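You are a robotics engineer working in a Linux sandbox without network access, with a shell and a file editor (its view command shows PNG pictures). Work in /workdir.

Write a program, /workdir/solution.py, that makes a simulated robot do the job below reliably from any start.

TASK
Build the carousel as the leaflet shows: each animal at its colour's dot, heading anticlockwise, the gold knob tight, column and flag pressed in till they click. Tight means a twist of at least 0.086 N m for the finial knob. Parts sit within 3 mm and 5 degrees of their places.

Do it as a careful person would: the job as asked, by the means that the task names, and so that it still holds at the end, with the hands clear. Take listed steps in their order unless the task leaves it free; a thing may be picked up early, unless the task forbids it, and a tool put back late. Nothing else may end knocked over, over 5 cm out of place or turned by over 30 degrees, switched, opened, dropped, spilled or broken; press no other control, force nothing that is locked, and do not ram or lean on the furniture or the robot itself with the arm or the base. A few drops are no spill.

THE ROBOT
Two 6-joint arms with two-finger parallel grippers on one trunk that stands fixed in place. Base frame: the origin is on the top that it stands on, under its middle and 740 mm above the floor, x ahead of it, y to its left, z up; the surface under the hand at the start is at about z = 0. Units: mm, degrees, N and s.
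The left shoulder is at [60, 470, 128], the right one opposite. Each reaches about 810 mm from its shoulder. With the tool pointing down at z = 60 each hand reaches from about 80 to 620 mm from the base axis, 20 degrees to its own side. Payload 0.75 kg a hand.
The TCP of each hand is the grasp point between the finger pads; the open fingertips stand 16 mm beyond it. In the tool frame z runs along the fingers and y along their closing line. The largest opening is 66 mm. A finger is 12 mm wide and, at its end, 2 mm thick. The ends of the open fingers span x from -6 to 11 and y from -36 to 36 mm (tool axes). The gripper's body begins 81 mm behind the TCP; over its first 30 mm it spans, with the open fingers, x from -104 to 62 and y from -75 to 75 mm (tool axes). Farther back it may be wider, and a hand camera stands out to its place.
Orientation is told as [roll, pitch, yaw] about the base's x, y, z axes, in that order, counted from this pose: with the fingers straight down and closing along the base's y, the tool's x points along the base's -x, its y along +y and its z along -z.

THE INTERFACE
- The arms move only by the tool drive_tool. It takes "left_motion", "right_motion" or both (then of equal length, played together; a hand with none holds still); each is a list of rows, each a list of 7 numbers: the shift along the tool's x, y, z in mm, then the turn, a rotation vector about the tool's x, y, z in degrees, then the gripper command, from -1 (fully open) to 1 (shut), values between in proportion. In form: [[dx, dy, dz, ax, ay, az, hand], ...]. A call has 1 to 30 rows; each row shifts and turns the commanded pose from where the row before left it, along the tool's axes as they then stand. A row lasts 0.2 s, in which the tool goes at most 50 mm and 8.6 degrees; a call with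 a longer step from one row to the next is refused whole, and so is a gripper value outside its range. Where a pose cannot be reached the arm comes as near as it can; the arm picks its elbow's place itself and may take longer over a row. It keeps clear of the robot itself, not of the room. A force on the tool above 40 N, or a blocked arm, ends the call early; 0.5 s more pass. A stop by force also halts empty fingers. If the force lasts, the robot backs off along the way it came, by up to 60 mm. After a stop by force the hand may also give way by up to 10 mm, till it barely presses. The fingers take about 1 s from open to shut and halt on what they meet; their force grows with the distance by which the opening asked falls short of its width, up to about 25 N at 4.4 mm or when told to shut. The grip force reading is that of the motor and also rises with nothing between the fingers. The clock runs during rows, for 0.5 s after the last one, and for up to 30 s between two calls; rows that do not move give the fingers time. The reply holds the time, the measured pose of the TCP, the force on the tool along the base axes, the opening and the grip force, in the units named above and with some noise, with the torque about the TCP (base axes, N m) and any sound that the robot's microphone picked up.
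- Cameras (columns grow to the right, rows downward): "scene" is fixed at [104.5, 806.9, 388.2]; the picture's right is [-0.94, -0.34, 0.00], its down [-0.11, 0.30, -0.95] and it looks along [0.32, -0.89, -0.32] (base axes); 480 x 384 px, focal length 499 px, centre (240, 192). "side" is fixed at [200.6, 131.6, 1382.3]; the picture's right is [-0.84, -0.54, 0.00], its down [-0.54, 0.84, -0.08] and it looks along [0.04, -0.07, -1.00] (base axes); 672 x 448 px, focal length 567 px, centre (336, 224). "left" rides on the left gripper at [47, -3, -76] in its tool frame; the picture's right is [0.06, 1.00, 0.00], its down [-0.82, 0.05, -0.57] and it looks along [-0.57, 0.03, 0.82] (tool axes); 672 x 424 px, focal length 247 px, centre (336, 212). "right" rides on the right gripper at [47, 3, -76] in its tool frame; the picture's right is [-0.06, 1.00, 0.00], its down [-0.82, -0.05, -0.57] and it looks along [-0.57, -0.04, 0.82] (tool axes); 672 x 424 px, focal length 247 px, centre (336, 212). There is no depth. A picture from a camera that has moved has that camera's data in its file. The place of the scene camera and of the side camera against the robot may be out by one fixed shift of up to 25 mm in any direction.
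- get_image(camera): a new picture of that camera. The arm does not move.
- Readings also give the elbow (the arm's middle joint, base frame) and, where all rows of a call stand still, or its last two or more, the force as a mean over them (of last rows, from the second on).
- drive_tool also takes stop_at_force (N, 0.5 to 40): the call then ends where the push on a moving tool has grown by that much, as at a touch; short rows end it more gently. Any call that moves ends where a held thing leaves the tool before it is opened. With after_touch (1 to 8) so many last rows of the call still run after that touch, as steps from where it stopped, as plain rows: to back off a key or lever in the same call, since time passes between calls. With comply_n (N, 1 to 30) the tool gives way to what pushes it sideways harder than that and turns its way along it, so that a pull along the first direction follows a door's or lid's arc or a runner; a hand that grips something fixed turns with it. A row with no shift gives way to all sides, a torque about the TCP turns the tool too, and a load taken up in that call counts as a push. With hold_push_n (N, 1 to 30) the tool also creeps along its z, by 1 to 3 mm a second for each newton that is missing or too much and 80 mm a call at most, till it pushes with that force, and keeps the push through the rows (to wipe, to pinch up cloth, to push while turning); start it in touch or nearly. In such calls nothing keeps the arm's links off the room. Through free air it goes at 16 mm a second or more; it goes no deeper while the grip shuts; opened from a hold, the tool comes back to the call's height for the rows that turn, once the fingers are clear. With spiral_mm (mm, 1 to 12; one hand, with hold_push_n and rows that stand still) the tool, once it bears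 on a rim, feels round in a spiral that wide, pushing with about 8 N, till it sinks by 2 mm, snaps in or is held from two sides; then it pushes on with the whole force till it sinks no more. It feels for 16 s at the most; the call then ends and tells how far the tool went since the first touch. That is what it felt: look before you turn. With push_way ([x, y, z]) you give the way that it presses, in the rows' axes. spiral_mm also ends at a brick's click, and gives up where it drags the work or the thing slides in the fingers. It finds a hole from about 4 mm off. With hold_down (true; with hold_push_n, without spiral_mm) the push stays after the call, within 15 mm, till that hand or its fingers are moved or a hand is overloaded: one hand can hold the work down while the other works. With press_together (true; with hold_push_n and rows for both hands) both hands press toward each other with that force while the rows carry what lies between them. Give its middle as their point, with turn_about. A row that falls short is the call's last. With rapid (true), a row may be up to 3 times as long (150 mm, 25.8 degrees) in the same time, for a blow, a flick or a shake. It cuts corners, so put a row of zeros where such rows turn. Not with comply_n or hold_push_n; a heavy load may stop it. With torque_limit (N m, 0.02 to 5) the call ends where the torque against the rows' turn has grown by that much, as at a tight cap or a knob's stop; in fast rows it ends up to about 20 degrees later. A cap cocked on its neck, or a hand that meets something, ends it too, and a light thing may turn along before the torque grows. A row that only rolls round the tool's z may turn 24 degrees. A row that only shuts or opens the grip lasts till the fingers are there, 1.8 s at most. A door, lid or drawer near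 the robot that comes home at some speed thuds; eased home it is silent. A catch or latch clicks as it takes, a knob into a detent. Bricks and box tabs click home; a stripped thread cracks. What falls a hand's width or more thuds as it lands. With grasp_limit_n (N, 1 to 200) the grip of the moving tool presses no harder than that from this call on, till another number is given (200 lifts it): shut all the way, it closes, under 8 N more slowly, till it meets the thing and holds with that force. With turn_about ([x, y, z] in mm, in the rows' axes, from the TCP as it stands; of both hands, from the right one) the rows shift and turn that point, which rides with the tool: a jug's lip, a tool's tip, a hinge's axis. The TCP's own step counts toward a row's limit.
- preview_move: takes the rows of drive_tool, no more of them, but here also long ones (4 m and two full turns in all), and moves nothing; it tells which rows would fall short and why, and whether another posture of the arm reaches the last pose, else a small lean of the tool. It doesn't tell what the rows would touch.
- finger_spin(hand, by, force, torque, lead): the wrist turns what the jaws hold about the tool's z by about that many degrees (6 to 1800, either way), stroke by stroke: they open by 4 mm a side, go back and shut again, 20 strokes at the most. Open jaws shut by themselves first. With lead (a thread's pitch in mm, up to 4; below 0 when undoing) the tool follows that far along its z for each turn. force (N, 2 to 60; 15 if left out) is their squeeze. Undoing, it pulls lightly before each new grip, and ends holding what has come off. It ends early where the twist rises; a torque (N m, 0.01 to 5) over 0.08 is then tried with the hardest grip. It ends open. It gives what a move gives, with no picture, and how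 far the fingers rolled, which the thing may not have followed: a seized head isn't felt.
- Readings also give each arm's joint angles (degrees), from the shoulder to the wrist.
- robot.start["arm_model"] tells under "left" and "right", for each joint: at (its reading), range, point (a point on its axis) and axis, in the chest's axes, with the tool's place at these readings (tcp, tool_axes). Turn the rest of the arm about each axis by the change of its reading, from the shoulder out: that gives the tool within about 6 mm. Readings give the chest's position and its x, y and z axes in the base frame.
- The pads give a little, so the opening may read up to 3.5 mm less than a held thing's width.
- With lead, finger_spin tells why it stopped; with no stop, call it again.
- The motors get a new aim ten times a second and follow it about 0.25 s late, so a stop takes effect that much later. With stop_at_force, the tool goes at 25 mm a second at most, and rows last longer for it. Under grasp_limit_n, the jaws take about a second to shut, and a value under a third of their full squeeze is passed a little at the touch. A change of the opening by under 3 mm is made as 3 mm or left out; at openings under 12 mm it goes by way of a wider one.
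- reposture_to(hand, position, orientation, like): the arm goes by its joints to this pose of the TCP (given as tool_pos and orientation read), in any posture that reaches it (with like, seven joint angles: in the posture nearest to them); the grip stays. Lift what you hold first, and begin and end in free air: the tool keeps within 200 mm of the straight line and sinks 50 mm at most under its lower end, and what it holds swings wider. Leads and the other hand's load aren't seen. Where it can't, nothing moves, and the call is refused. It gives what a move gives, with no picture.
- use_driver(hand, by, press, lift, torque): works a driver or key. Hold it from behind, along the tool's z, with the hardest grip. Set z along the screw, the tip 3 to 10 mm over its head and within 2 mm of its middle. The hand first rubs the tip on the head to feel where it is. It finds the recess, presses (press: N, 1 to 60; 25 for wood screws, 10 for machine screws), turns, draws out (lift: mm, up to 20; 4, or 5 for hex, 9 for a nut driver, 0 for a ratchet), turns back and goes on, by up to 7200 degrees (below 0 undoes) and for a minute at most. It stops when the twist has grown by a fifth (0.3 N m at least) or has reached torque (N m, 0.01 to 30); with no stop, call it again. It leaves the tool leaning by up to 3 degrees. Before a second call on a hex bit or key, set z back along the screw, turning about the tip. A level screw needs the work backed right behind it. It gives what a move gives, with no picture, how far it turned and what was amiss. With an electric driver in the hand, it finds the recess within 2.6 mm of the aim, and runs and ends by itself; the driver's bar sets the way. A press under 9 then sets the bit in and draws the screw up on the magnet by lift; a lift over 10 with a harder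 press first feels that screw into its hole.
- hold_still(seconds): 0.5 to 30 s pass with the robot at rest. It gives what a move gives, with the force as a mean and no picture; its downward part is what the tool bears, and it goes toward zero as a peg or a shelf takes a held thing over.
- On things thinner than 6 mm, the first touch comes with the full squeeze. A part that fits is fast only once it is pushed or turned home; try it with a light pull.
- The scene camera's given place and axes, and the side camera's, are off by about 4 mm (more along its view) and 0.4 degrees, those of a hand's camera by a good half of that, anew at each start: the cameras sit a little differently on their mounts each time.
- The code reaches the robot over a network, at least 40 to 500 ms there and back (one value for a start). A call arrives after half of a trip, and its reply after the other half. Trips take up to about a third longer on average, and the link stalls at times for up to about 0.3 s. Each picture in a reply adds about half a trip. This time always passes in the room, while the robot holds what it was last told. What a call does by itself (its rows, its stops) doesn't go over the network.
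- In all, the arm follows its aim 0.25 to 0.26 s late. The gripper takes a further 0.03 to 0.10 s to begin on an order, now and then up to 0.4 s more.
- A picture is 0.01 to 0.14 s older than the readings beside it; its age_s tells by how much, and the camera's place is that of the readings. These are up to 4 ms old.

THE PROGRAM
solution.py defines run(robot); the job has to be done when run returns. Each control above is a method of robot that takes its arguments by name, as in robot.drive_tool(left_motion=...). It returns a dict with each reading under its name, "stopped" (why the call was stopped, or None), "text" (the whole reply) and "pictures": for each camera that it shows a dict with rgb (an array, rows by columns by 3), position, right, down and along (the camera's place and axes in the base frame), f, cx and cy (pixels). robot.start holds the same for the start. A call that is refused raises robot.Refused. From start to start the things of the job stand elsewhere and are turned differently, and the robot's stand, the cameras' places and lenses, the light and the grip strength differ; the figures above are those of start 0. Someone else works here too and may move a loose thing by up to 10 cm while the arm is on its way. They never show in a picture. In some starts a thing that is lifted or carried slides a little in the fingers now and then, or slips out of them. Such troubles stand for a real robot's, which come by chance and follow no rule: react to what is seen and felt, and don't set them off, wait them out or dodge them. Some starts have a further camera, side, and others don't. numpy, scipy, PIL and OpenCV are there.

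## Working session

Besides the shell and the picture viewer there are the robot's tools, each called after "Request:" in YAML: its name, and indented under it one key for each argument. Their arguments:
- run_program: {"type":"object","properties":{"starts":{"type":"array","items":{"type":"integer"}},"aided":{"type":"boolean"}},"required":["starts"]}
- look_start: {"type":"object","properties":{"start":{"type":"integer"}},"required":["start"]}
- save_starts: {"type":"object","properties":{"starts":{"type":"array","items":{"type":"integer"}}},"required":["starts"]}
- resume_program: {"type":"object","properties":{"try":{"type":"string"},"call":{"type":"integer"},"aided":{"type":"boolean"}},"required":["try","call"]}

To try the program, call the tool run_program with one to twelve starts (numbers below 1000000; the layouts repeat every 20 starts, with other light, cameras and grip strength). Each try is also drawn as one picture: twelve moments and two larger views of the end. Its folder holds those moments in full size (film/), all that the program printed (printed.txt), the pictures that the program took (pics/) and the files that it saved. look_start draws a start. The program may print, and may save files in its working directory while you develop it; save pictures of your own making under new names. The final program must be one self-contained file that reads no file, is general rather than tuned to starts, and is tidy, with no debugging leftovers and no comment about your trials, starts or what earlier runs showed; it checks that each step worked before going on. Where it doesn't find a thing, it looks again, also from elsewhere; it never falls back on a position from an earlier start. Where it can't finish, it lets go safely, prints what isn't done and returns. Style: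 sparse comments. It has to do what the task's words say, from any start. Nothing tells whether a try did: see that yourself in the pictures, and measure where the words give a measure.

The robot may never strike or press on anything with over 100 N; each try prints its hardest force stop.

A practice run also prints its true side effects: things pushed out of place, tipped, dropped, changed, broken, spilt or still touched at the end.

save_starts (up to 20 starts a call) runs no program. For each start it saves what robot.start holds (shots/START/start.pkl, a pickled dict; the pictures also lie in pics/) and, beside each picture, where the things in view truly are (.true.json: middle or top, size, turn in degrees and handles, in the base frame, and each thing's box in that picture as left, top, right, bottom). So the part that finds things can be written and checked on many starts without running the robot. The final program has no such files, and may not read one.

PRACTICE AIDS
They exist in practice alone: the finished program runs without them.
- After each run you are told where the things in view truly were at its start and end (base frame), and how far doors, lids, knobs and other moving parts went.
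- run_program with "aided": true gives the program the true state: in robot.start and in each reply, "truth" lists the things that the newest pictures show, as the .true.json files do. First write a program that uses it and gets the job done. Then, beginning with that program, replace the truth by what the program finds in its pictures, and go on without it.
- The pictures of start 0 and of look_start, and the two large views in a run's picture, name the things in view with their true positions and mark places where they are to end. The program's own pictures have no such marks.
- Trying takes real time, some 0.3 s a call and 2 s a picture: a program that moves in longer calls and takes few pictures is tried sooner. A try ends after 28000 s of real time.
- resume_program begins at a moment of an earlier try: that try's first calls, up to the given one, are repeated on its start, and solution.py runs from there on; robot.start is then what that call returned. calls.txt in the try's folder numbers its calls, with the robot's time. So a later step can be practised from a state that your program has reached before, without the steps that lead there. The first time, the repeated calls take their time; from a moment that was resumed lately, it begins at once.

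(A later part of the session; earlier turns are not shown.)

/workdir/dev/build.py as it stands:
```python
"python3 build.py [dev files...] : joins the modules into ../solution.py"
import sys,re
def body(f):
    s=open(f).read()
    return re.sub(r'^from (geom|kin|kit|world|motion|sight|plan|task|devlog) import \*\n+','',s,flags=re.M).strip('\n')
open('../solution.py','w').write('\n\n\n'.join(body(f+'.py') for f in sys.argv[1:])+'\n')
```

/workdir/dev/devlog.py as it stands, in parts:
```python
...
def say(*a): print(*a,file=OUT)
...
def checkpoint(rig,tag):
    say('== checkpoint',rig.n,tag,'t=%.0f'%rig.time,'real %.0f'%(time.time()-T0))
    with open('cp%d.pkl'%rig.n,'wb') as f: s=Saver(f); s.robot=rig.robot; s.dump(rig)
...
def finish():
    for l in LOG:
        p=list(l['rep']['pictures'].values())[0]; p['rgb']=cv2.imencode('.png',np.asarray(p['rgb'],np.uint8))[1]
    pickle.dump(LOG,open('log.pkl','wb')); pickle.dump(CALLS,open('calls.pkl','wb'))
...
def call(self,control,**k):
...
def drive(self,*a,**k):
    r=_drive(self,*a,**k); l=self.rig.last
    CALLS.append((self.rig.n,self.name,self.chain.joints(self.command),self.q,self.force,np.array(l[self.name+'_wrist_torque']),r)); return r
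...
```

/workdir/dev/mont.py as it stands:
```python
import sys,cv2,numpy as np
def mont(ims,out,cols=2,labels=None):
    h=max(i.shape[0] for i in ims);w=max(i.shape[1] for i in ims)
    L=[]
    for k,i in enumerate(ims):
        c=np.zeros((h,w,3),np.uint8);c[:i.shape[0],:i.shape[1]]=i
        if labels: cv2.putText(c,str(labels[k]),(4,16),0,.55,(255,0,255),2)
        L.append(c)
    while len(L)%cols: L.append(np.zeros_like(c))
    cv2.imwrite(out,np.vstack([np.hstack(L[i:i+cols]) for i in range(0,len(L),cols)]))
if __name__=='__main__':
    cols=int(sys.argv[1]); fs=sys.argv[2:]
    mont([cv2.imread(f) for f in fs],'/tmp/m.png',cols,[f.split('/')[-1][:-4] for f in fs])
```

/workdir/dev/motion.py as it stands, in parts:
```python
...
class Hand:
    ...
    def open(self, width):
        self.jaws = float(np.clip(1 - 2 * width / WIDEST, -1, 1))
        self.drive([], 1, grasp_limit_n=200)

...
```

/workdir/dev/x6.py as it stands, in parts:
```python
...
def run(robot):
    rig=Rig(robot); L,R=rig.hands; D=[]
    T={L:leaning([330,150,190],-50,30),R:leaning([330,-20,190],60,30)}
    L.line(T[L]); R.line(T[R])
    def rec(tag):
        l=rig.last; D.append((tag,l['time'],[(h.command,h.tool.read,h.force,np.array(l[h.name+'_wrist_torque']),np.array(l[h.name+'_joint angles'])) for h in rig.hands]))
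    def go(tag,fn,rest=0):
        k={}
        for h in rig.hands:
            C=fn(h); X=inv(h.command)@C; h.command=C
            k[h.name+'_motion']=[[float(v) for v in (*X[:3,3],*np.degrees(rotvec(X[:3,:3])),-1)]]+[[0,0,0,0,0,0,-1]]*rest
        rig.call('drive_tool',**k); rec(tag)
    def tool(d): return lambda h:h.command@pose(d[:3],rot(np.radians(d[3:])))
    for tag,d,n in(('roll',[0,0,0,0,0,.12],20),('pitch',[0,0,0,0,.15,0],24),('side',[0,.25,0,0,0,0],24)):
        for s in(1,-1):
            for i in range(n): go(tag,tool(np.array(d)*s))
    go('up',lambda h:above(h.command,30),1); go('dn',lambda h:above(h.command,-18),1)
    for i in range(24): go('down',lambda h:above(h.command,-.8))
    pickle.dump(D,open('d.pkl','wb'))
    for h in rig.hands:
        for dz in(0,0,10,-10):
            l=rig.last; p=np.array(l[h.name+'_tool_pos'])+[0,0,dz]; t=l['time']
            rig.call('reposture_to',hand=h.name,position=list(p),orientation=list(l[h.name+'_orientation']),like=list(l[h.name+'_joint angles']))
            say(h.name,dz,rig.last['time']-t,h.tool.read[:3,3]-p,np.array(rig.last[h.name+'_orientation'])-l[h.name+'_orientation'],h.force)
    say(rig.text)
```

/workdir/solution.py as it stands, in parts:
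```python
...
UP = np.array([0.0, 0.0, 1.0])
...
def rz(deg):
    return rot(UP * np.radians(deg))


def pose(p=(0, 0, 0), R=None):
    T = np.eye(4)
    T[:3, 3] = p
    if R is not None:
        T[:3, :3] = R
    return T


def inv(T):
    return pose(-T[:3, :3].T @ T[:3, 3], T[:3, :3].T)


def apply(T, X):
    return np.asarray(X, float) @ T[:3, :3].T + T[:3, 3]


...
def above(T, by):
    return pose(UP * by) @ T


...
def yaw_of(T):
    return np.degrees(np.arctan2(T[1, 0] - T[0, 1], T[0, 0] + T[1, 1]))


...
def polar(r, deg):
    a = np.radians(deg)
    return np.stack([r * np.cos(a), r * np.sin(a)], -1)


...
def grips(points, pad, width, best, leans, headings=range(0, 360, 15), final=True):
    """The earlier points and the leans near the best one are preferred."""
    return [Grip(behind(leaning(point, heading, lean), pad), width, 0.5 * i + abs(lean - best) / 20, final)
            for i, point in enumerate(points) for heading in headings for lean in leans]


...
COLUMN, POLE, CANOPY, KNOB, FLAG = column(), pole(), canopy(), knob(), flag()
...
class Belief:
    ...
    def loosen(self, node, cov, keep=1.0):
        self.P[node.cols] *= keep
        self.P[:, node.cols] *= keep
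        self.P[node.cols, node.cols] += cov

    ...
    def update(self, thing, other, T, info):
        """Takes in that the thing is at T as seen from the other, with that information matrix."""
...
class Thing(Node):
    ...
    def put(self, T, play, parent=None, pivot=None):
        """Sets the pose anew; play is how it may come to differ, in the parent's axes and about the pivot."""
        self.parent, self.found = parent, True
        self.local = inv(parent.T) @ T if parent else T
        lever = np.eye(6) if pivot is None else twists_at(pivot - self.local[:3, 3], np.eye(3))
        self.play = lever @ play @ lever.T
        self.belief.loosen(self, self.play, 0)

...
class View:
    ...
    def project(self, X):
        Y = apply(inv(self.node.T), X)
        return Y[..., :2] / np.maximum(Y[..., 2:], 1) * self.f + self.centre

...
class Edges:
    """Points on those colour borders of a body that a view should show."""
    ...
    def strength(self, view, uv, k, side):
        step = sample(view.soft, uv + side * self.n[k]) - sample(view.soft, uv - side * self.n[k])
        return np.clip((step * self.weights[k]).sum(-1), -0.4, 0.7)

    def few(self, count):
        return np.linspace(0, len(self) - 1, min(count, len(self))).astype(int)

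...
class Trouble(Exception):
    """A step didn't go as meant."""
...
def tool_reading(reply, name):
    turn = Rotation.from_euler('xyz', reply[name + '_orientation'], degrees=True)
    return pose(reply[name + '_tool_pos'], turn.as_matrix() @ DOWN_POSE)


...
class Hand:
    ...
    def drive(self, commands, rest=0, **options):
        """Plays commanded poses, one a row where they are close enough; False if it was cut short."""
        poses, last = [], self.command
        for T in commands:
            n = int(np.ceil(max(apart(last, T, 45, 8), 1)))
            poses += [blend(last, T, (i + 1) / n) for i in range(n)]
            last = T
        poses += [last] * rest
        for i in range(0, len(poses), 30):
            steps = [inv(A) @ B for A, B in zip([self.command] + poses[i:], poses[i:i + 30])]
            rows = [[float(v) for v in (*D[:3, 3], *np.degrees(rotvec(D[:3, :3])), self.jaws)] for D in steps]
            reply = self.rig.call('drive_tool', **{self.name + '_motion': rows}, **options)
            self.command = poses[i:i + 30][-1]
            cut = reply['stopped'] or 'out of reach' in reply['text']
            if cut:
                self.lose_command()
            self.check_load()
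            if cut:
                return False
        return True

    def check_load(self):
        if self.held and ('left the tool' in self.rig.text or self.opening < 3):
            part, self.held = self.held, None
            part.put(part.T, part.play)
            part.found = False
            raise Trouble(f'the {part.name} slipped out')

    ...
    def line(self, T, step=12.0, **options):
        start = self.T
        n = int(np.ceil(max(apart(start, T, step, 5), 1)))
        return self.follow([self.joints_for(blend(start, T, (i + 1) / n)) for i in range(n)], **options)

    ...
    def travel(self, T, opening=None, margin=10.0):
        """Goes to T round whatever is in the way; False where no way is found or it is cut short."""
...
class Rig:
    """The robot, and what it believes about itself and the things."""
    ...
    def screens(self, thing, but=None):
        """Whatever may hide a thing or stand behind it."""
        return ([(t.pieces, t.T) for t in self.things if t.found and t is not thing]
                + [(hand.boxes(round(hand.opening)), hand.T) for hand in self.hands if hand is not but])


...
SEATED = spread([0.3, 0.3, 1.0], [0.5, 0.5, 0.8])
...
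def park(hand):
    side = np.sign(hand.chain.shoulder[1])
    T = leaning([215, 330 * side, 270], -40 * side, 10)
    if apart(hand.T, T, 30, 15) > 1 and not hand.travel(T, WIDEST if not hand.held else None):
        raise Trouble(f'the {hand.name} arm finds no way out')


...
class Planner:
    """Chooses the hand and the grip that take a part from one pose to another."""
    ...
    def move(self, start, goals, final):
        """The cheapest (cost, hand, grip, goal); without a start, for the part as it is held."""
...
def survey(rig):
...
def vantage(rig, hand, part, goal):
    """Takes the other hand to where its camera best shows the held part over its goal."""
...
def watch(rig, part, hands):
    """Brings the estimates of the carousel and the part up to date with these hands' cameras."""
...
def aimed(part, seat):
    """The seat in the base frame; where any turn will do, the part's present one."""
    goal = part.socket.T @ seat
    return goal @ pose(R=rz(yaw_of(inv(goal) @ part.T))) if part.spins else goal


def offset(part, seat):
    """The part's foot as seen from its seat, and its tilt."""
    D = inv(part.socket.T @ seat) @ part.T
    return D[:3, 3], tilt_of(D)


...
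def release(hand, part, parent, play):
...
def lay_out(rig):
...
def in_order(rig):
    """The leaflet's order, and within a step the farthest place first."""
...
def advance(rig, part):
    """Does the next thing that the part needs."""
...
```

```bash
cd /workdir/dev; export OMP_NUM_THREADS=1 OPENBLAS_NUM_THREADS=1; tail -n 3 ../runs/012_*/out.txt | cut -c1-200; cat ../runs/012_start1/printed.txt | tail -5; cat > k8.py <<'E'
from off import *
import glob,collections
A=collections.defaultdict(list)
for f in sorted(glob.glob('../runs/%s_*/d.pkl'%sys.argv[1])):
    for h,g,k,r in pickle.load(open(f,'rb')): A[g,k].append(r)
for key,v in A.items():
    v=np.array(v); print(key,'rad',np.sqrt((v[...,0]**2).mean(0)),'\n           tan',np.sqrt((v[...,1]**2).mean(0)),'\n           z',v[...,2].mean(0),'Fz %.1f %.1f'%(v[...,3].mean(),v[...,3].std()))
E
python3 k8.py 012
```

```text
==> ../runs/012_start0/out.txt <==
== checkpoint 213 end t=314 real 254

==> ../runs/012_start1/out.txt <==
   #90 ["left hand out of reach, approached as far as the arm can: row 9 (row 9: the arm would meet the robot's body; short by 8.0 mm and 0.0 degrees)"]
   #91 ['left hand out of reach, approached as far as the arm can: row 15 (row 15: the arm is stretched; short by 4.0 mm and 0.0 degrees)']
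== checkpoint 213 end t=265 real 221

==> ../runs/012_start7/out.txt <==
== checkpoint 212 end t=234 real 194
(0.3, 0) rad [2.01 1.9  1.89 1.56 1.47 1.47 1.32 1.   0.76 0.51 0.68 0.89] 
           tan [1.89 1.85 1.67 1.48 1.13 0.61 0.62 0.51 0.56 0.53 0.59 0.59] 
           z [-11.33 -10.49  -8.82  -7.55  -6.3   -5.59  -4.85  -3.19  -2.09  -1.8   -1.1   -0.07] Fz 1.6 1.0
(0.7, 0) rad [0.56 0.56 0.48 0.78 0.82 0.63 0.74 0.54 0.39 0.62 0.59 0.96] 
           tan [1.39 1.04 0.96 0.73 0.51 0.47 0.59 0.57 0.27 0.29 0.35 0.25] 
           z [-11.97 -11.03 -10.35  -9.3   -8.22  -7.05  -6.52  -5.53  -4.99  -4.14  -3.57  -2.82] Fz 1.8 0.9
(0.3, 0.7) rad [1.53 0.69 0.79 0.33 0.7  0.68 0.7  0.75 0.73 0.39 0.49 0.56] 
           tan [1.44 1.11 0.74 0.75 0.77 0.85 0.83 0.86 0.38 0.5  0.34 0.43] 
           z [-11.63  -9.82  -8.83  -8.67  -7.93  -7.    -5.77  -5.35  -4.52  -3.67  -3.29  -2.82] Fz 1.7 0.9
(0.6, 0.7) rad [1.44 1.41 1.16 0.67 0.2  0.73 1.2  0.74 0.6  0.47 0.65 0.64] 
           tan [1.33 1.26 0.84 0.46 0.25 0.28 0.58 0.59 0.59 0.37 0.4  0.33] 
           z [-10.47  -8.92  -7.59  -6.7   -5.84  -5.42  -4.9   -3.37  -2.6   -1.63  -0.82   0.63] Fz 1.9 0.9
(0.3, 1.5) rad [1.19 1.25 1.11 0.93 0.53 1.16 1.27 0.42 0.81 1.26 0.96 0.73] 
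           tan [1.08 0.83 0.71 0.63 0.57 0.45 0.49 0.46 0.39 0.59 0.58 0.5 ] 
           z [-11.78  -8.94  -7.64  -7.17  -6.27  -5.24  -3.1   -2.22  -1.95  -0.67   1.26   1.83] Fz 1.4 1.0
(0.6, 1.5) rad [ 1.39  1.24  1.16  0.95  1.11  1.74  2.21  3.46  6.08  9.62 17.72 32.86] 
           tan [ 1.16  1.02  1.36  1.62  2.74  4.25  7.37 14.04 26.44 47.49 88.28 70.35] 
           z [-10.07  -6.74  -5.19  -4.06  -2.61  -2.34   0.22  -0.17   3.06   1.81   5.54   5.09] Fz 0.6 1.3
(0, 0) rad [0.8  0.67 0.84 0.65 0.59 0.62 0.46 0.68 0.82 0.8  0.68 0.52] 
           tan [1.08 1.07 1.01 1.05 1.13 1.06 1.24 1.22 1.18 1.22 1.23 1.27] 
           z [-10.37  -9.8   -9.42  -8.62  -7.7   -7.02  -6.15  -5.22  -4.28  -3.83  -2.63  -1.62] Fz 2.1 0.6
```

View /workdir/runs/012_start1/film.png

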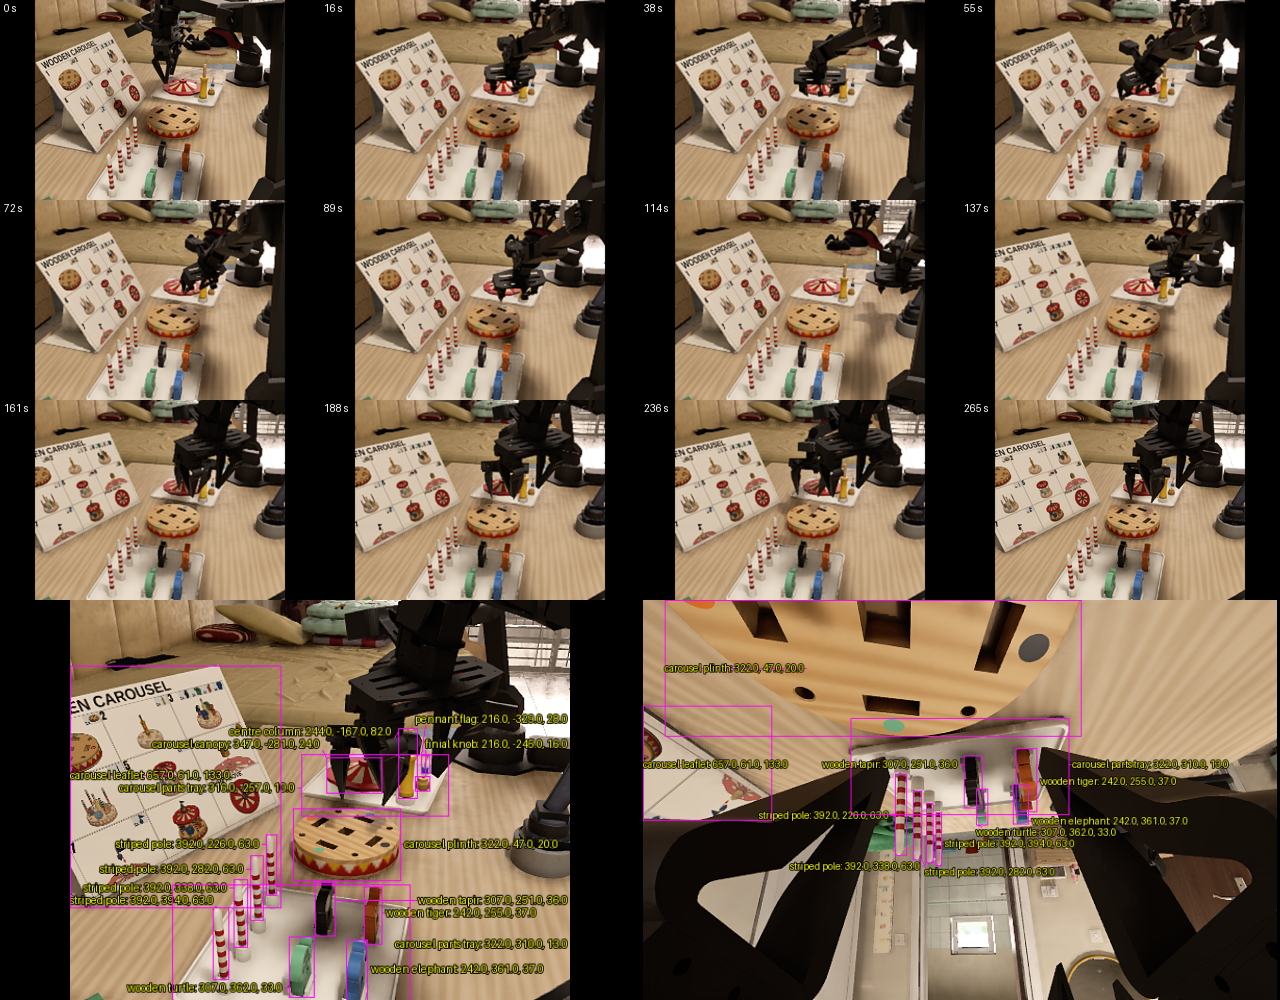

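```bash
cd /workdir/dev; export OMP_NUM_THREADS=1 OPENBLAS_NUM_THREADS=1
python3 - <<'E'
import json,glob
L={}
for n in range(20):
    for f in glob.glob('../shots/%d/pics/*.true.json'%n):
        for t in json.load(open(f))['things']:
            if 'plinth' in t['name']: L[n]=[round(v) for v in t['centre'][:2]]+[round(t['yaw'])]
print(L)
s=open('devlog.py').read()
s+='''LAY=%r
def layout_of(robot):
    p=[t for t in robot.start['truth'] if 'plinth' in t['name']][0]['centre']
    return min(LAY,key=lambda n:np.hypot(LAY[n][0]-p[0],LAY[n][1]-p[1]))
'''%L
open('devlog.py','w').write(s)
E
cat > x8.py <<'E'
from devlog import *
MODE={}
def resync(hand):
    l=hand.rig.last; n=hand.name
    hand.rig.call('reposture_to',hand=n,position=list(l[n+'_tool_pos']),orientation=list(l[n+'_orientation']),like=list(l[n+'_joint angles']))
    hand.command=tool_reading(l,n)
def state_(tag,hand,part,seat):
    f,t=offset(part,seat); say('   *',tag,'foot',f,'tilt %.1f yaw %.1f'%(t,yaw_of(inv(aimed(part,seat))@part.T)),'F',hand.force,'t=%.0f'%hand.rig.time)
def descend(hand,part,seat,height,shift=(0,0),most=14):
    last=np.zeros(2)
    for i in range(most):
        m=apply(part.socket.T@seat,UP*height)+[*shift,0]-part.T[:3,3]
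        if m[2]>-.4 or hand.force[2]>5.5: break
        s=np.clip(.55*m[:2]+.5*(m[:2]-last),-1.5,1.5); last=m[:2]
        hand.drive([pose([*s,-1.0])@hand.command])
        state_('step',hand,part,seat)
def spiral(hand,part,seat,hands,push,wide=3):
    rig=hand.rig; way=[float(v) for v in -hand.command[2,:3]]
    rig.call('drive_tool',**{hand.name+'_motion':[[0,0,0,0,0,0,hand.jaws]]*3},hold_push_n=push,spiral_mm=wide,push_way=way)
    state_('spiral',hand,part,seat); resync(hand); state_('resync',hand,part,seat); hand.check_load()
    rig.belief.loosen(part,part.play); watch(rig,part,hands); state_('seen',hand,part,seat)
def see(rig,view,thing,least=0.42,start=None,_s=see):
    st=thing.stack; thing.stack=lambda:[thing]
    try: return _s(rig,view,thing,least,start)
    finally: del thing.stack
def square_up(rig,hand,part,hands):
    yaws,score=np.arange(-45,45,1.5),0
    for h in hands:
        view=rig.view(h)
        for thing in(rig.plinth,part): see(rig,view,thing)
        others,marks=rig.screens(part)+[(part.pieces[1:],part.T)],[]
        for yaw in yaws:
            T=part.T@pose(R=rz(yaw)); e=Edges(view,part.pieces[:1],T,others); k=e.few(200)
            marks.append(e.strength(view,view.project(apply(T,e.X)),k,1.5).sum() if len(e) else 0)
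        score=score+np.array(marks)
    say('   peg yaw',yaws[score.argmax()],np.round(score[::2]).astype(int))
    part.put(part.T@pose(R=rz(yaws[score.argmax()])),part.play,hand.frame)
def mount(rig,hand,part,goal):
    kind,seat,other=part.kind,inv(part.socket.T)@goal,rig.other(hand); d=kind.depth
    park(other)
    if not hand.travel(above(goal,d+kind.rise)@inv(part.local)): raise Trouble('no way')
    rig.belief.loosen(part,0.3*part.play); watch(rig,part,[hand])
    if kind is COLUMN:
        square_up(rig,hand,part,[hand])
        goal=Planner(rig,part).move(None,[part.socket.T@s for s in part.seats],True)[3]; seat=inv(part.socket.T)@goal
        hand.travel(above(goal,d+kind.rise)@inv(part.local))
    hands=[other,hand] if vantage(rig,hand,part,goal) else [hand]
    for height in(d+min(16,kind.rise),d+9,d+5):
        hand.line(above(aimed(part,seat),height)@inv(part.local),step=4)
        watch(rig,part,hands); state_('align',hand,part,seat)
    checkpoint(rig,'hover '+part.name)
    a=rig.rng.uniform(0,360); shift=polar(MODE['off'],a); say('   shift',shift)
    descend(hand,part,seat,d-4,shift)
    if offset(part,seat)[0][2]>d-3 or MODE['off']:
        spiral(hand,part,seat,hands,MODE['push'])
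    if offset(part,seat)[0][2]>d-3:
        hand.line(above(hand.T,12),step=4); rig.fails=getattr(rig,'fails',0)+1; MODE['off']*=.5
        raise Trouble('not in')
    clicks=rig.clicks
    for force in((10,18,26,34) if part.clicks else (7,)):
        if rig.clicks>clicks: break
        n=int(offset(part,seat)[0][2]+25)//3
        hand.drive([above(hand.command,-3*(i+1)) for i in range(n)],stop_at_force=force); state_('press %d'%force,hand,part,seat)
    rig.belief.loosen(part,part.play); watch(rig,part,hands); state_('pressed',hand,part,seat)
    checkpoint(rig,'pressed '+part.name)
    z=offset(part,seat)[0][2]
    release(hand,part,part.socket,SEATED)
    part.put(above(aimed(part,seat),z),SEATED,part.socket)
    watch(rig,part,hands); state_('seated',hand,part,seat); part.built=True
def run(robot):
    try: work(robot)
    finally: finish()
def work(robot):
    n=layout_of(robot)
    if n in(0,7): COLUMN.grips=grips([(0,0,122)],8,12,15,(5,15,25))
    rig=Rig(robot); lay_out(rig); survey(rig); checkpoint(rig,'survey'); P=in_order(rig)
    off,push,parts={0:(0,12,[P[0],P[9]]),7:(1.5,12,[P[0],P[5],P[6]]),1:(1.5,12,[P[0],P[1],P[2]]),10:(1.5,10,P[5:9]),11:(0,10,P[1:5]),4:(0,10,P[5:9])}[n]
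    for p in parts:
        MODE.update(off=off,push=push)
        for i in range(5):
            if p.built: break
            try: advance(rig,p)
            except Trouble as t: say('TROUBLE',t)
        if not p.built: break
        checkpoint(rig,'done '+p.name)
E
python3 build.py geom kin kit world motion sight plan task devlog x8; python3 -c "import ast;ast.parse(open('../solution.py').read())"
```

```text
{0: [298, 32, 169], 1: [322, 47, -22], 2: [363, 27, -28], 3: [346, 40, 75], 4: [290, 69, 105], 5: [253, 78, -15], 6: [294, 52, 73], 7: [315, 77, -168], 8: [353, 15, 86], 9: [340, 36, 36], 10: [248, -52, -15], 11: [200, 91, -99], 12: [318, 13, 178], 13: [319, -36, -175], 14: [349, 41, 152], 15: [271, 34, 20], 16: [322, 4, -164], 17: [352, -12, 29], 18: [323, 30, -17], 19: [275, 33, -79]}
```

Request:
run_program:
  starts: [0,1,7,10,11,4]
  aided: true

```text
start 0: the program ran to its end; ended at 281 s after 153 calls; force stops 0; side effects: none; picture: runs/013_start0/film.png
truly, at the start (base frame, mm): carousel plinth middle [298.0, 32.0, 20.0], turned 169.0 degrees; wooden elephant middle [254.0, 356.0, 37.0], turned -92.0 degrees; wooden tiger middle [249.0, 250.0, 37.0], turned -92.0 degrees; wooden turtle middle [319.0, 355.0, 33.0], turned -92.0 degrees; wooden tapir middle [314.0, 244.0, 36.0], turned -92.0 degrees; striped pole middle [405.0, 383.0, 63.0], turned 178.0 degrees; striped pole middle [403.0, 327.0, 63.0], turned 178.0 degrees; striped pole middle [400.0, 271.0, 63.0], turned 178.0 degrees; striped pole middle [398.0, 215.0, 63.0], turned 178.0 degrees; carousel canopy middle [354.0, -298.0, 24.0], turned -177.0 degrees; centre column middle [251.0, -185.0, 82.0], turned -97.0 degrees; finial knob middle [223.0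, -262.0, 16.0], turned 173.0 degrees; pennant flag middle [224.0, -347.0, 28.0], turned -97.0 degrees; carousel parts tray middle [332.0, 302.0, 13.0], turned -92.0 degrees; carousel parts tray middle [323.0, -274.0, 10.0], turned -97.0 degrees; carousel leaflet middle [595.0, 15.0, 133.0], turned -91.0 degrees
truly, at the end (base frame, mm): carousel plinth middle [300.0, 38.0, 20.0], turned 170.0 degrees; wooden elephant middle [254.0, 356.0, 37.0], turned -92.0 degrees; wooden tiger middle [249.0, 250.0, 37.0], turned -92.0 degrees; wooden turtle middle [319.0, 355.0, 33.0], turned -92.0 degrees; wooden tapir middle [314.0, 244.0, 36.0], turned -92.0 degrees; striped pole middle [405.0, 383.0, 63.0], turned 178.0 degrees; striped pole middle [403.0, 327.0, 63.0], turned 178.0 degrees; striped pole middle [400.0, 271.0, 63.0], turned 178.0 degrees; striped pole middle [398.0, 215.0, 63.0], turned 178.0 degrees; carousel canopy middle [300.0, 38.0, 146.0], turned 171.0 degrees; centre column middle [301.0, 38.0, 101.0], turned -100.0 degrees; finial knob middle [223.0, -262.0, 16.0], turned 173.0 degrees; pennant flag middle [224.0, -347.0, 28.0], turned -97.0 degrees; carousel leaflet middle [595.0, 15.0, 133.0], turned -91.0 degrees; carousel parts tray middle [332.0, 302.0, 13.0], turned -92.0 degrees; carousel parts tray middle [323.0, -274.0, 10.0], turned -97.0 degrees

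start 1: the program ran to its end; ended at 380 s after 222 calls; force stops 0; side effects: none; picture: runs/013_start1/film.png
truly, at the start (base frame, mm): carousel plinth middle [322.0, 47.0, 20.0], turned -22.0 degrees; wooden elephant middle [242.0, 361.0, 37.0], turned -90.0 degrees; wooden tiger middle [242.0, 255.0, 37.0], turned -90.0 degrees; wooden turtle middle [307.0, 362.0, 33.0], turned -90.0 degrees; wooden tapir middle [307.0, 251.0, 36.0], turned -90.0 degrees; striped pole middle [392.0, 394.0, 63.0], turned 180.0 degrees; striped pole middle [392.0, 338.0, 63.0], turned 180.0 degrees; striped pole middle [392.0, 282.0, 63.0], turned 180.0 degrees; striped pole middle [392.0, 226.0, 63.0], turned 180.0 degrees; carousel canopy middle [347.0, -281.0, 24.0], turned -177.0 degrees; centre column middle [244.0, -167.0, 82.0], turned -97.0 degrees; finial knob middle [216.0, -245.0, 16.0], turned 173.0 degrees; pennant flag middle [216.0, -329.0, 28.0], turned -97.0 degrees; carousel parts tray middle [322.0, 310.0, 13.0], turned -90.0 degrees; carousel parts tray middle [316.0, -257.0, 10.0], turned -97.0 degrees; carousel leaflet middle [588.0, 42.0, 133.0], turned -93.0 degrees
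truly, at the end (base frame, mm): carousel plinth middle [325.0, 55.0, 20.0], turned -20.0 degrees; wooden elephant middle [310.0, 1.0, 55.0], turned -21.0 degrees; wooden tiger middle [377.0, 36.0, 55.0], turned 70.0 degrees; wooden turtle middle [307.0, 362.0, 33.0], turned -90.0 degrees; wooden tapir middle [307.0, 251.0, 36.0], turned -90.0 degrees; striped pole middle [392.0, 394.0, 63.0], turned 180.0 degrees; striped pole middle [392.0, 338.0, 63.0], turned 180.0 degrees; striped pole middle [392.0, 282.0, 63.0], turned 180.0 degrees; striped pole middle [392.0, 226.0, 63.0], turned 180.0 degrees; carousel canopy middle [347.0, -281.0, 24.0], turned -177.0 degrees; centre column middle [325.0, 55.0, 100.0], turned -20.0 degrees; finial knob middle [216.0, -245.0, 16.0], turned 173.0 degrees; pennant flag middle [216.0, -329.0, 28.0], turned -97.0 degrees; carousel parts tray middle [316.0, -257.0, 10.0], turned -97.0 degrees; carousel leaflet middle [588.0, 42.0, 133.0], turned -93.0 degrees; carousel parts tray middle [322.0, 310.0, 13.0], turned -90.0 degrees

start 7: the program ran to its end; ended at 447 s after 287 calls; force stops 1, the hardest at 44 N; side effects: none; picture: runs/013_start7/film.png
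truly, at the start (base frame, mm): carousel plinth middle [315.0, 77.0, 20.0], turned -168.0 degrees; wooden elephant middle [207.0, 410.0, 37.0], turned -91.0 degrees; wooden tiger middle [206.0, 304.0, 37.0], turned -91.0 degrees; wooden turtle middle [272.0, 410.0, 33.0], turned -91.0 degrees; wooden tapir middle [271.0, 299.0, 36.0], turned -91.0 degrees; striped pole middle [358.0, 441.0, 63.0], turned 179.0 degrees; striped pole middle [357.0, 385.0, 63.0], turned 179.0 degrees; striped pole middle [356.0, 329.0, 63.0], turned 179.0 degrees; striped pole middle [355.0, 273.0, 63.0], turned 179.0 degrees; carousel canopy middle [294.0, -204.0, 24.0], turned -167.0 degrees; centre column middle [172.0, -111.0, 82.0], turned -87.0 degrees; finial knob middle [159.0, -191.0, 16.0], turned -177.0 degrees; pennant flag middle [173.0, -275.0, 28.0], turned -87.0 degrees; carousel parts tray middle [286.0, 358.0, 13.0], turned -91.0 degrees; carousel parts tray middle [259.0, -186.0, 10.0], turned -87.0 degrees; carousel leaflet middle [542.0, 33.0, 133.0], turned -91.0 degrees
truly, at the end (base frame, mm): carousel plinth middle [317.0, 71.0, 20.0], turned -165.0 degrees; wooden elephant middle [207.0, 410.0, 37.0], turned -91.0 degrees; wooden tiger middle [206.0, 304.0, 37.0], turned -91.0 degrees; wooden turtle middle [272.0, 410.0, 33.0], turned -91.0 degrees; wooden tapir middle [271.0, 299.0, 36.0], turned -91.0 degrees; striped pole middle [280.0, 5.0, 81.0], turned 140.0 degrees; striped pole middle [357.0, 385.0, 63.0], turned 179.0 degrees; striped pole middle [383.0, 33.0, 81.0], turned 104.0 degrees; striped pole middle [355.0, 273.0, 63.0], turned 179.0 degrees; carousel canopy middle [294.0, -204.0, 24.0], turned -167.0 degrees; centre column middle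 [317.0, 71.0, 100.0], turned -74.0 degrees; finial knob middle [159.0, -191.0, 16.0], turned -177.0 degrees; pennant flag middle [173.0, -275.0, 28.0], turned -87.0 degrees; carousel parts tray middle [259.0, -186.0, 10.0], turned -87.0 degrees; carousel leaflet middle [542.0, 33.0, 133.0], turned -91.0 degrees; carousel parts tray middle [286.0, 358.0, 13.0], turned -91.0 degrees

start 10: the program ran to its end; ended at 248 s after 120 calls; force stops 0; side effects: none; picture: runs/013_start10/film.png
truly, at the start (base frame, mm): carousel plinth middle [248.0, -52.0, 20.0], turned -15.0 degrees; wooden elephant middle [242.0, 261.0, 37.0], turned -90.0 degrees; wooden tiger middle [242.0, 155.0, 37.0], turned -90.0 degrees; wooden turtle middle [307.0, 262.0, 33.0], turned -90.0 degrees; wooden tapir middle [307.0, 151.0, 36.0], turned -90.0 degrees; striped pole middle [392.0, 294.0, 63.0], turned 180.0 degrees; striped pole middle [392.0, 238.0, 63.0], turned 180.0 degrees; striped pole middle [392.0, 182.0, 63.0], turned 180.0 degrees; striped pole middle [392.0, 126.0, 63.0], turned 180.0 degrees; carousel canopy middle [360.0, -386.0, 24.0], turned -175.0 degrees; centre column middle [254.0, -276.0, 82.0], turned -95.0 degrees; finial knob middle [228.0, -354.0, 16.0], turned 175.0 degrees; pennant flag middle [231.0, -438.0, 28.0], turned -95.0 degrees; carousel parts tray middle [322.0, 210.0, 13.0], turned -90.0 degrees; carousel leaflet middle [593.0, -87.0, 133.0], turned -92.0 degrees; carousel parts tray middle [328.0, -363.0, 10.0], turned -95.0 degrees
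truly, at the end (base frame, mm): carousel plinth middle [249.0, -53.0, 20.0], turned -15.0 degrees; wooden elephant middle [242.0, 261.0, 37.0], turned -90.0 degrees; wooden tiger middle [242.0, 155.0, 37.0], turned -90.0 degrees; wooden turtle middle [307.0, 262.0, 33.0], turned -90.0 degrees; wooden tapir middle [307.0, 151.0, 36.0], turned -90.0 degrees; striped pole middle [184.0, -90.0, 81.0], turned 156.0 degrees; striped pole middle [392.0, 238.0, 63.0], turned -180.0 degrees; striped pole middle [392.0, 182.0, 63.0], turned -180.0 degrees; striped pole middle [286.0, -118.0, 81.0], turned 113.0 degrees; carousel canopy middle [360.0, -386.0, 24.0], turned -175.0 degrees; centre column middle [254.0, -276.0, 82.0], turned -95.0 degrees; finial knob middle [228.0, -354.0, 16.0], turned 175.0 degrees; pennant flag middle [231.0, -438.0, 28.0], turned -95.0 degrees; carousel parts tray middle [328.0, -363.0, 10.0], turned -95.0 degrees; carousel parts tray middle [322.0, 210.0, 13.0], turned -90.0 degrees; carousel leaflet middle [593.0, -87.0, 133.0], turned -92.0 degrees

start 11: the program ran to its end; ended at 462 s after 229 calls; force stops 0; side effects: none; picture: runs/013_start11/film.png
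truly, at the start (base frame, mm): carousel plinth middle [200.0, 91.0, 20.0], turned -99.0 degrees; wooden elephant middle [211.0, 400.0, 37.0], turned -91.0 degrees; wooden tiger middle [209.0, 294.0, 37.0], turned -91.0 degrees; wooden turtle middle [276.0, 400.0, 33.0], turned -91.0 degrees; wooden tapir middle [273.0, 289.0, 36.0], turned -91.0 degrees; striped pole middle [361.0, 430.0, 63.0], turned 179.0 degrees; striped pole middle [360.0, 374.0, 63.0], turned 179.0 degrees; striped pole middle [359.0, 318.0, 63.0], turned 179.0 degrees; striped pole middle [358.0, 262.0, 63.0], turned 179.0 degrees; carousel canopy middle [284.0, -224.0, 24.0], turned -170.0 degrees; centre column middle [168.0, -124.0, 82.0], turned -90.0 degrees; finial knob middle [150.0, -204.0, 16.0], turned -180.0 degrees; pennant flag middle [161.0, -288.0, 28.0], turned -90.0 degrees; carousel parts tray middle [250.0, -204.0, 10.0], turned -90.0 degrees; carousel leaflet middle [547.0, 80.0, 133.0], turned -90.0 degrees; carousel parts tray middle [290.0, 348.0, 13.0], turned -91.0 degrees
truly, at the end (base frame, mm): carousel plinth middle [197.0, 97.0, 20.0], turned -99.0 degrees; wooden elephant middle [142.0, 102.0, 55.0], turned -99.0 degrees; wooden tiger middle [188.0, 43.0, 55.0], turned -9.0 degrees; wooden turtle middle [252.0, 91.0, 51.0], turned 81.0 degrees; wooden tapir middle [214.0, 150.0, 59.0], turned 171.0 degrees; striped pole middle [361.0, 430.0, 63.0], turned 179.0 degrees; striped pole middle [360.0, 374.0, 63.0], turned 179.0 degrees; striped pole middle [359.0, 318.0, 63.0], turned 179.0 degrees; striped pole middle [358.0, 262.0, 63.0], turned 179.0 degrees; carousel canopy middle [284.0, -224.0, 24.0], turned -170.0 degrees; centre column middle [168.0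, -124.0, 82.0], turned -91.0 degrees; finial knob middle [150.0, -204.0, 16.0], turned -180.0 degrees; pennant flag middle [161.0, -288.0, 28.0], turned -90.0 degrees; carousel parts tray middle [290.0, 348.0, 13.0], turned -91.0 degrees; carousel parts tray middle [250.0, -204.0, 10.0], turned -90.0 degrees; carousel leaflet middle [547.0, 80.0, 133.0], turned -90.0 degrees

start 4: the program ran to its end; ended at 263 s after 131 calls; force stops 0; side effects: none; picture: runs/013_start4/film.png
truly, at the start (base frame, mm): carousel plinth middle [290.0, 69.0, 20.0], turned 105.0 degrees; wooden elephant middle [242.0, 411.0, 37.0], turned -90.0 degrees; wooden tiger middle [242.0, 305.0, 37.0], turned -90.0 degrees; wooden turtle middle [307.0, 412.0, 33.0], turned -90.0 degrees; wooden tapir middle [307.0, 301.0, 36.0], turned -90.0 degrees; striped pole middle [392.0, 444.0, 63.0], turned 180.0 degrees; striped pole middle [392.0, 388.0, 63.0], turned 180.0 degrees; striped pole middle [392.0, 332.0, 63.0], turned 180.0 degrees; striped pole middle [392.0, 276.0, 63.0], turned 180.0 degrees; carousel canopy middle [347.0, -207.0, 24.0], turned -168.0 degrees; centre column middle [228.0, -111.0, 82.0], turned -88.0 degrees; finial knob middle [213.0, -191.0, 16.0], turned -178.0 degrees; pennant flag middle [225.0, -275.0, 28.0], turned -88.0 degrees; carousel parts tray middle [322.0, 360.0, 13.0], turned -90.0 degrees; carousel parts tray middle [313.0, -188.0, 10.0], turned -88.0 degrees; carousel leaflet middle [586.0, 80.0, 133.0], turned -87.0 degrees
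truly, at the end (base frame, mm): carousel plinth middle [290.0, 71.0, 20.0], turned 103.0 degrees; wooden elephant middle [242.0, 411.0, 37.0], turned -90.0 degrees; wooden tiger middle [242.0, 305.0, 37.0], turned -90.0 degrees; wooden turtle middle [307.0, 412.0, 33.0], turned -90.0 degrees; wooden tapir middle [307.0, 301.0, 36.0], turned -90.0 degrees; striped pole middle [250.0, 7.0, 81.0], turned 131.0 degrees; striped pole middle [392.0, 388.0, 63.0], turned -180.0 degrees; striped pole middle [354.0, 32.0, 81.0], turned 127.0 degrees; striped pole middle [392.0, 276.0, 63.0], turned -180.0 degrees; carousel canopy middle [347.0, -207.0, 24.0], turned -168.0 degrees; centre column middle [204.0, -19.0, 15.0], turned 62.0 degrees; finial knob middle [213.0, -191.0, 16.0], turned -178.0 degrees; pennant flag middle [225.0, -275.0, 28.0], turned -88.0 degrees; carousel parts tray middle [322.0, 360.0, 13.0], turned -90.0 degrees; carousel parts tray middle [313.0, -188.0, 10.0], turned -88.0 degrees; green toddler t-shirt middle [585.0, 599.0, 22.0], its own corners (two of the hem, then the upper outer ends) [[631.0, 543.0, 17.0], [599.0, 546.0, 2.0], [614.0, 603.0, 1.0], [481.0, 546.0, 1.0]], the middle of its top edge [569.0, 634.0, 4.0], 24% lying open
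```

```bash
cd /workdir/runs; sed -n '/checkpoint.*survey/,$p' 013_start0/out.txt | cut -c1-260 | grep -v 'see #.*plinth True' | head -120
```

```text
== checkpoint 28 survey t=75 real 95
plan column right fetch True 0.3 [298.1   30.95  22.85] lean 15
     see #31 r column True 136 0.71 [-0.9  -1.25  1.68] [-0.04 -0.04 -1.82] chi 2
     see #33 r column True 156 0.76 [-0.12 -0.12  0.26] [-0.01  0.02 -0.25] chi 1
   miss [-0.3  -0.05  0.54]
   opening 10.6
     see #43 r column True 136 0.75 [0.88 0.41 0.7 ] [ 0.26 -0.49 -0.17] chi 0
plan column right held True 0.2 [298.81  30.74  22.81] lean 14
     see #45 r column True 138 0.79 [-0.15 -0.08 -0.02] [-0.05  0.07 -0.05] chi 0
     see #46 r column True 137 0.78 [0.01 0.03 0.  ] [ 0.01 -0.01 -0.  ] chi 0
   peg yaw -6.0 [0 0 0 0 0 0 0 1 0 1 1 1 1 2 1 1 1 0 0 0 0 0 0 0 0 0 0 0 0 0]
   vantage 7 (-15, 20, 165, array([29., 81., 81.]))
     see #50 l column True 138 0.78 [ 0.67 -2.63  0.92] [-1.22 -0.08  0.07] chi 1
     see #51 r column True 139 0.71 [-0.12  2.73 -0.23] [1.46 0.08 0.3 ] chi 17
   * align foot [-0.46  0.02 28.74] tilt 0.4 yaw 0.5 F [5.3 9.1 2.2] t=114
     see #53 l column True 143 0.68 [ 0.11 -0.12 -0.03] [0.01 0.05 0.07] chi 6
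     see #54 r column True 137 0.74 [ 0.05  0.11 -0.03] [ 0.01 -0.03  0.24] chi 3
   * align foot [ 0.22 -0.66 23.62] tilt 0.2 yaw 0.3 F [5.3 9.5 1.2] t=117
     see #56 l column True 150 0.67 [-0.19 -0.11 -0.04] [-0.02  0.08  0.29] chi 7
     see #57 r column True 135 0.74 [ 0.04  0.04 -0.02] [-0.01 -0.02  0.03] chi 2
   * align foot [-0.98 -0.54 20.96] tilt 0.2 yaw 0.2 F [4.9 9.9 0.8] t=120
== checkpoint 57 hover column t=120 real 147
   shift [-0.  0.]
   * step foot [-0.79 -0.68 20.89] tilt 0.2 yaw 0.2 F [4.4 7.4 1.1] t=122
   * step foot [-0.99 -0.6  21.08] tilt 0.3 yaw 0.2 F [2.6 4.6 0. ] t=124
   * step foot [-1.03 -0.21 21.38] tilt 0.3 yaw 0.2 F [0.9 3.9 0. ] t=125
   * step foot [-0.88  0.22 21.59] tilt 0.3 yaw 0.2 F [ 2.9  5.8 -0.3] t=126
   * step foot [-0.32  1.34 21.29] tilt 0.4 yaw 0.2 F [2.3 7.6 1.3] t=127
   * step foot [-0.23 -0.66 17.48] tilt 0.2 yaw 0.2 F [3.7 8.9 1.5] t=128
   * step foot [-0.02 -0.53 17.49] tilt 0.3 yaw 0.2 F [ 1.   0.9 -1. ] t=129
   * step foot [ 0.13  0.61 17.98] tilt 0.4 yaw 0.2 F [2.3 5.2 0.7] t=130
   * step foot [ 0.26  1.13 17.59] tilt 0.5 yaw 0.2 F [4.3 9.  3.9] t=131
   * step foot [ 0.09  0.69 17.58] tilt 0.6 yaw 0.3 F [4.3 9.1 3. ] t=132
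   * step foot [ 0.12  0.69 17.59] tilt 0.7 yaw 0.3 F [4.9 8.8 3.4] t=133
   * step foot [ 0.17  0.58 17.6 ] tilt 0.8 yaw 0.3 F [3.6 8.2 4.5] t=134
   * step foot [ 0.22  0.49 17.41] tilt 0.9 yaw 0.2 F [3.3 9.  4.7] t=136
   * step foot [ 0.05  0.56 17.4 ] tilt 1.0 yaw 0.2 F [3.9 7.4 5.4] t=137
   #72 ['the right tool went since the first touch: [2.7, 7.9, -4.9]']
   * spiral foot [ 4.4  15.28 12.74] tilt 4.3 yaw 0.7 F [ 2.8  3.8 16.6] t=154
   * resync foot [ 4.69 16.13 12.79] tilt 4.5 yaw 0.7 F [-1.3 -0.8  6.7] t=156
     see #74 l column True 136 0.61 [ -6.07 -12.32   5.11] [-5.56  3.02 -0.6 ] chi 15
     see #75 r column True 146 0.6 [0.09 0.62 0.21] [ 0.15 -0.15  0.48] chi 8
   * seen foot [ 0.66  3.73 18.26] tilt 1.7 yaw 0.5 F [-1.3 -0.8  6.7] t=156
TROUBLE not in
plan column right held True 0.2 [299.6   30.63  22.79] lean 21
     see #79 r column True 143 0.8 [-0.3   1.59 -0.4 ] [ 0.64  0.19 -0.1 ] chi 1
     see #80 r column True 143 0.82 [-0.03  0.   -0.02] [-0.02  0.03 -0.17] chi 1
   peg yaw -13.5 [1 1 0 0 1 2 2 3 4 5 5 5 5 3 3 2 1 1 1 0 0 1 2 2 2 1 2 1 1 1]
   vantage 6 (30, 20, 210, array([22., 75., 75.]))
     see #84 l column True 113 0.57 [ 1.18 -0.58  0.63] [-0.54 -0.29  0.19] chi 2
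     see #85 r column True 143 0.85 [-1.35  0.53 -0.27] [0.55 0.56 0.04] chi 8
   * align foot [-0.76 -0.95 33.19] tilt 0.3 yaw 0.2 F [4.7 8.  1.5] t=176
     see #87 l column True 114 0.56 [ 0.21 -0.29 -0.16] [-0.03  0.02 -0.06] chi 8
     see #88 r column True 145 0.83 [-0.05  0.   -0.01] [ 0.03 -0.    0.2 ] chi 1
   * align foot [ 0.94  0.7  26.01] tilt 0.2 yaw -0.1 F [4.3 7.4 1.2] t=179
     see #90 l column True 117 0.59 [ 0.09 -0.08  0.01] [-0.03  0.02  0.04] chi 3
     see #91 r column True 143 0.84 [-0.04  0.01  0.  ] [0.02 0.01 0.28] chi 2
   * align foot [ 0.88  1.58 23.5 ] tilt 0.2 yaw 0.6 F [0.  0.2 1.5] t=181
== checkpoint 91 hover column t=181 real 236
   shift [-0. -0.]
   * step foot [ 0.26 -0.79 17.03] tilt 0.2 yaw 0.6 F [2.5 2.9 3.6] t=184
   * step foot [ 0.25 -0.79 16.93] tilt 0.2 yaw 0.6 F [ 0.2 -3.3  0.3] t=185
   * step foot [ 0.23 -0.69 16.93] tilt 0.2 yaw 0.6 F [-1.  -3.7  0.3] t=186
   * step foot [ 0.21 -0.59 16.93] tilt 0.2 yaw 0.6 F [ 0.2 -2.   1.3] t=187
   * step foot [-0.05  0.15 17.02] tilt 0.1 yaw 0.6 F [ 0.6 -2.   2.2] t=188
   * step foot [ 0.45  1.73 16.55] tilt 0.2 yaw 0.5 F [2.3 2.4 7.8] t=190
   #98 ['the right tool went since the first touch: [-0.1, 1.5, -16.5]', 'stopped in row 3 (right hand): it sank and bears again, or is held from two sides; the commanded pose is now the measured one']
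   * spiral foot [ 1.04  5.88 -0.03] tilt 1.6 yaw 0.5 F [ 0.1 -1.2  3.8] t=193
   * resync foot [1.14 5.9  0.07] tilt 1.6 yaw 0.5 F [0.  0.1 4.9] t=194
     see #100 l column True 106 0.58 [-2.27 -6.17  0.63] [-3.19  1.21 -0.05] chi 1
     see #101 r column True 136 0.83 [ 0.15 -0.22 -0.  ] [-0.03 -0.16  0.23] chi 1
   * seen foot [ 0.03 -0.29  1.04] tilt 1.8 yaw 0.7 F [0.  0.1 4.9] t=194
   #102 ["stopped in row 5 (right hand): the force on the tool changed by as much as was asked; the commanded pose now lies on the row's line, as far along as the tool got"]
   * press 10 foot [1.93 3.54 0.62] tilt 0.9 yaw 0.7 F [-2.4 -3.7 -1.1] t=198
   #103 ["stopped in row 8 (right hand): the force on the tool changed by as much as was asked; the commanded pose now lies on the row's line, as far along as the tool got"]
   * press 18 foot [3.75 9.1  0.27] tilt 1.6 yaw 0.5 F [-0.7 -2.5  0.1] t=200
   * press 26 foot [ 5.77 15.35  0.2 ] tilt 3.7 yaw 0.5 F [-1.3 -4.9 17.9] t=203
   * press 34 foot [ 8.06 23.73  0.02] tilt 6.3 yaw 0.5 F [ -3.9 -10.   31.7] t=205
     see #106 l column True 110 0.5 [ -8.78 -17.46   0.63] [-8.24  4.15 -0.09] chi 14
     see #107 r column True 147 0.78 [-0.86  0.5  -0.12] [ 0.11  0.49 -0.01] chi 3
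   * pressed foot [ 0.25 -0.58  0.94] tilt 3.0 yaw -0.5 F [ -3.9 -10.   31.7] t=205
== checkpoint 107 pressed column t=205 real 276
     see #111 l column True 123 0.56 [-0.01 -0.16 -0.33] [-0.03  0.13 -0.01] chi 1
     see #112 r column True 214 0.74 [ 0.12 -0.05  0.1 ] [-0.03 -0.07  0.  ] chi 1
   * seated foot [ 0.1  -0.16  0.71] tilt 0.1 yaw -0.0 F [ 3.2  7.3 -0.2] t=212
== checkpoint 112 done column t=212 real 287
plan canopy right fetch True 1.8 [302.35  35.97 125.74] lean 20
     see #116 r canopy True 587 0.96 [ 0.2  -0.28 -0.02] [0.01 0.02 0.03] chi 2
     see #118 r canopy True 608 0.97 [ 0.01  0.04 -0.09] [-0.01 -0.   -0.  ] chi 2
   miss [-0.17  0.1   0.55]
   opening 32.2
     see #127 r canopy True 456 0.96 [-0.21  1.2   0.28] [0.92 0.44 6.51] chi 29
plan canopy right held True 0.2 [302.38  35.54 125.74] lean 19
     see #129 r canopy True 457 0.97 [-0.01 -0.01 -0.02] [-0.01  0.01  0.07] chi 0
   vantage 25 (30, 33, 210, array([67., 16., 16.]))
     see #132 l column False 63 0.32 [0. 0. 0.] [0. 0. 0.] chi -1
     see #132 l canopy True 339 0.89 [-0.2   0.31 -0.2 ] [-0.05 -0.03 -0.01] chi 7
     see #133 r canopy True 451 0.96 [ 0.01 -0.02  0.  ] [ 0.01 -0.    0.01] chi 0
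   * align foot [-3.67  1.02 54.12] tilt 1.4 yaw 0.8 F [ 0.1  1.7 -3.6] t=254
     see #135 l canopy True 337 0.86 [-0.23  0.06 -0.06] [-0.01  0.01 -0.  ] chi 4
     see #136 r canopy True 456 0.94 [ 0.01 -0.01 -0.  ] [ 0. -0.  0.] chi 0
   * align foot [-0.56  1.92 53.27] tilt 0.8 yaw 0.1 F [ 4.5 10.7  2.2] t=257
     see #138 l canopy True 342 0.86 [-0.14  0.06 -0.05] [ 0.02  0.01 -0.01] chi 2
     see #139 r canopy True 456 0.94 [ 0.   -0.01 -0.  ] [ 0. -0.  0.] chi 0
   * align foot [ 1.24  0.11 53.44] tilt 0.3 yaw -0.1 F [ 4.9 10.7  1.7] t=260
== checkpoint 139 hover canopy t=260 real 349
   shift [-0.  0.]
   * step foot [ 1.55 -0.18 51.51] tilt 0.3 yaw -0.1 F [ 4.6 10.9  2.3] t=262
   * step foot [ 1.51 -0.51 50.42] tilt 0.3 yaw -0.1 F [5.  9.7 1.6] t=263
   * step foot [ 0.21 -0.3  50.52] tilt 0.2 yaw -0.1 F [ 2.5  6.  -0.3] t=265
   * step foot [ 0.07  0.15 49.83] tilt 0.1 yaw -0.1 F [5.  9.9 1.5] t=266
   * step foot [ 0.2  -0.04 49.33] tilt 0.1 yaw -0.0 F [ 5.  10.2  0.5] t=267
   * step foot [-0.15 -0.77 47.32] tilt 0.3 yaw -0.0 F [5.4 9.6 1.8] t=268
   #146 ["stopped in row 23 (right hand): the force on the tool changed by as much as was asked; the commanded pose now lies on the row's line, as far along as the tool got"]
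   * press 7 foot [-1.71 -3.37  0.88] tilt 2.1 yaw 0.5 F [-1.2 -1.3 -0.7] t=274
     see #147 l canopy True 344 0.91 [-0.45  0.37  0.31] [-0.36  0.12  0.06] chi 2
     see #148 r column True 30 0.77 [ 0.03  0.01 -0.21] [ 0.1  -0.12  0.03] chi 36
     see #148 r canopy True 442 0.94 [ 0.44 -0.09  0.3 ] [-0.02 -0.08  0.02] chi 11
   * pressed foot [-2.13 -3.05  2.08] tilt 1.7 yaw 0.7 F [-1.2 -1.3 -0.7] t=274
== checkpoint 148 pressed canopy t=274 real 371
```

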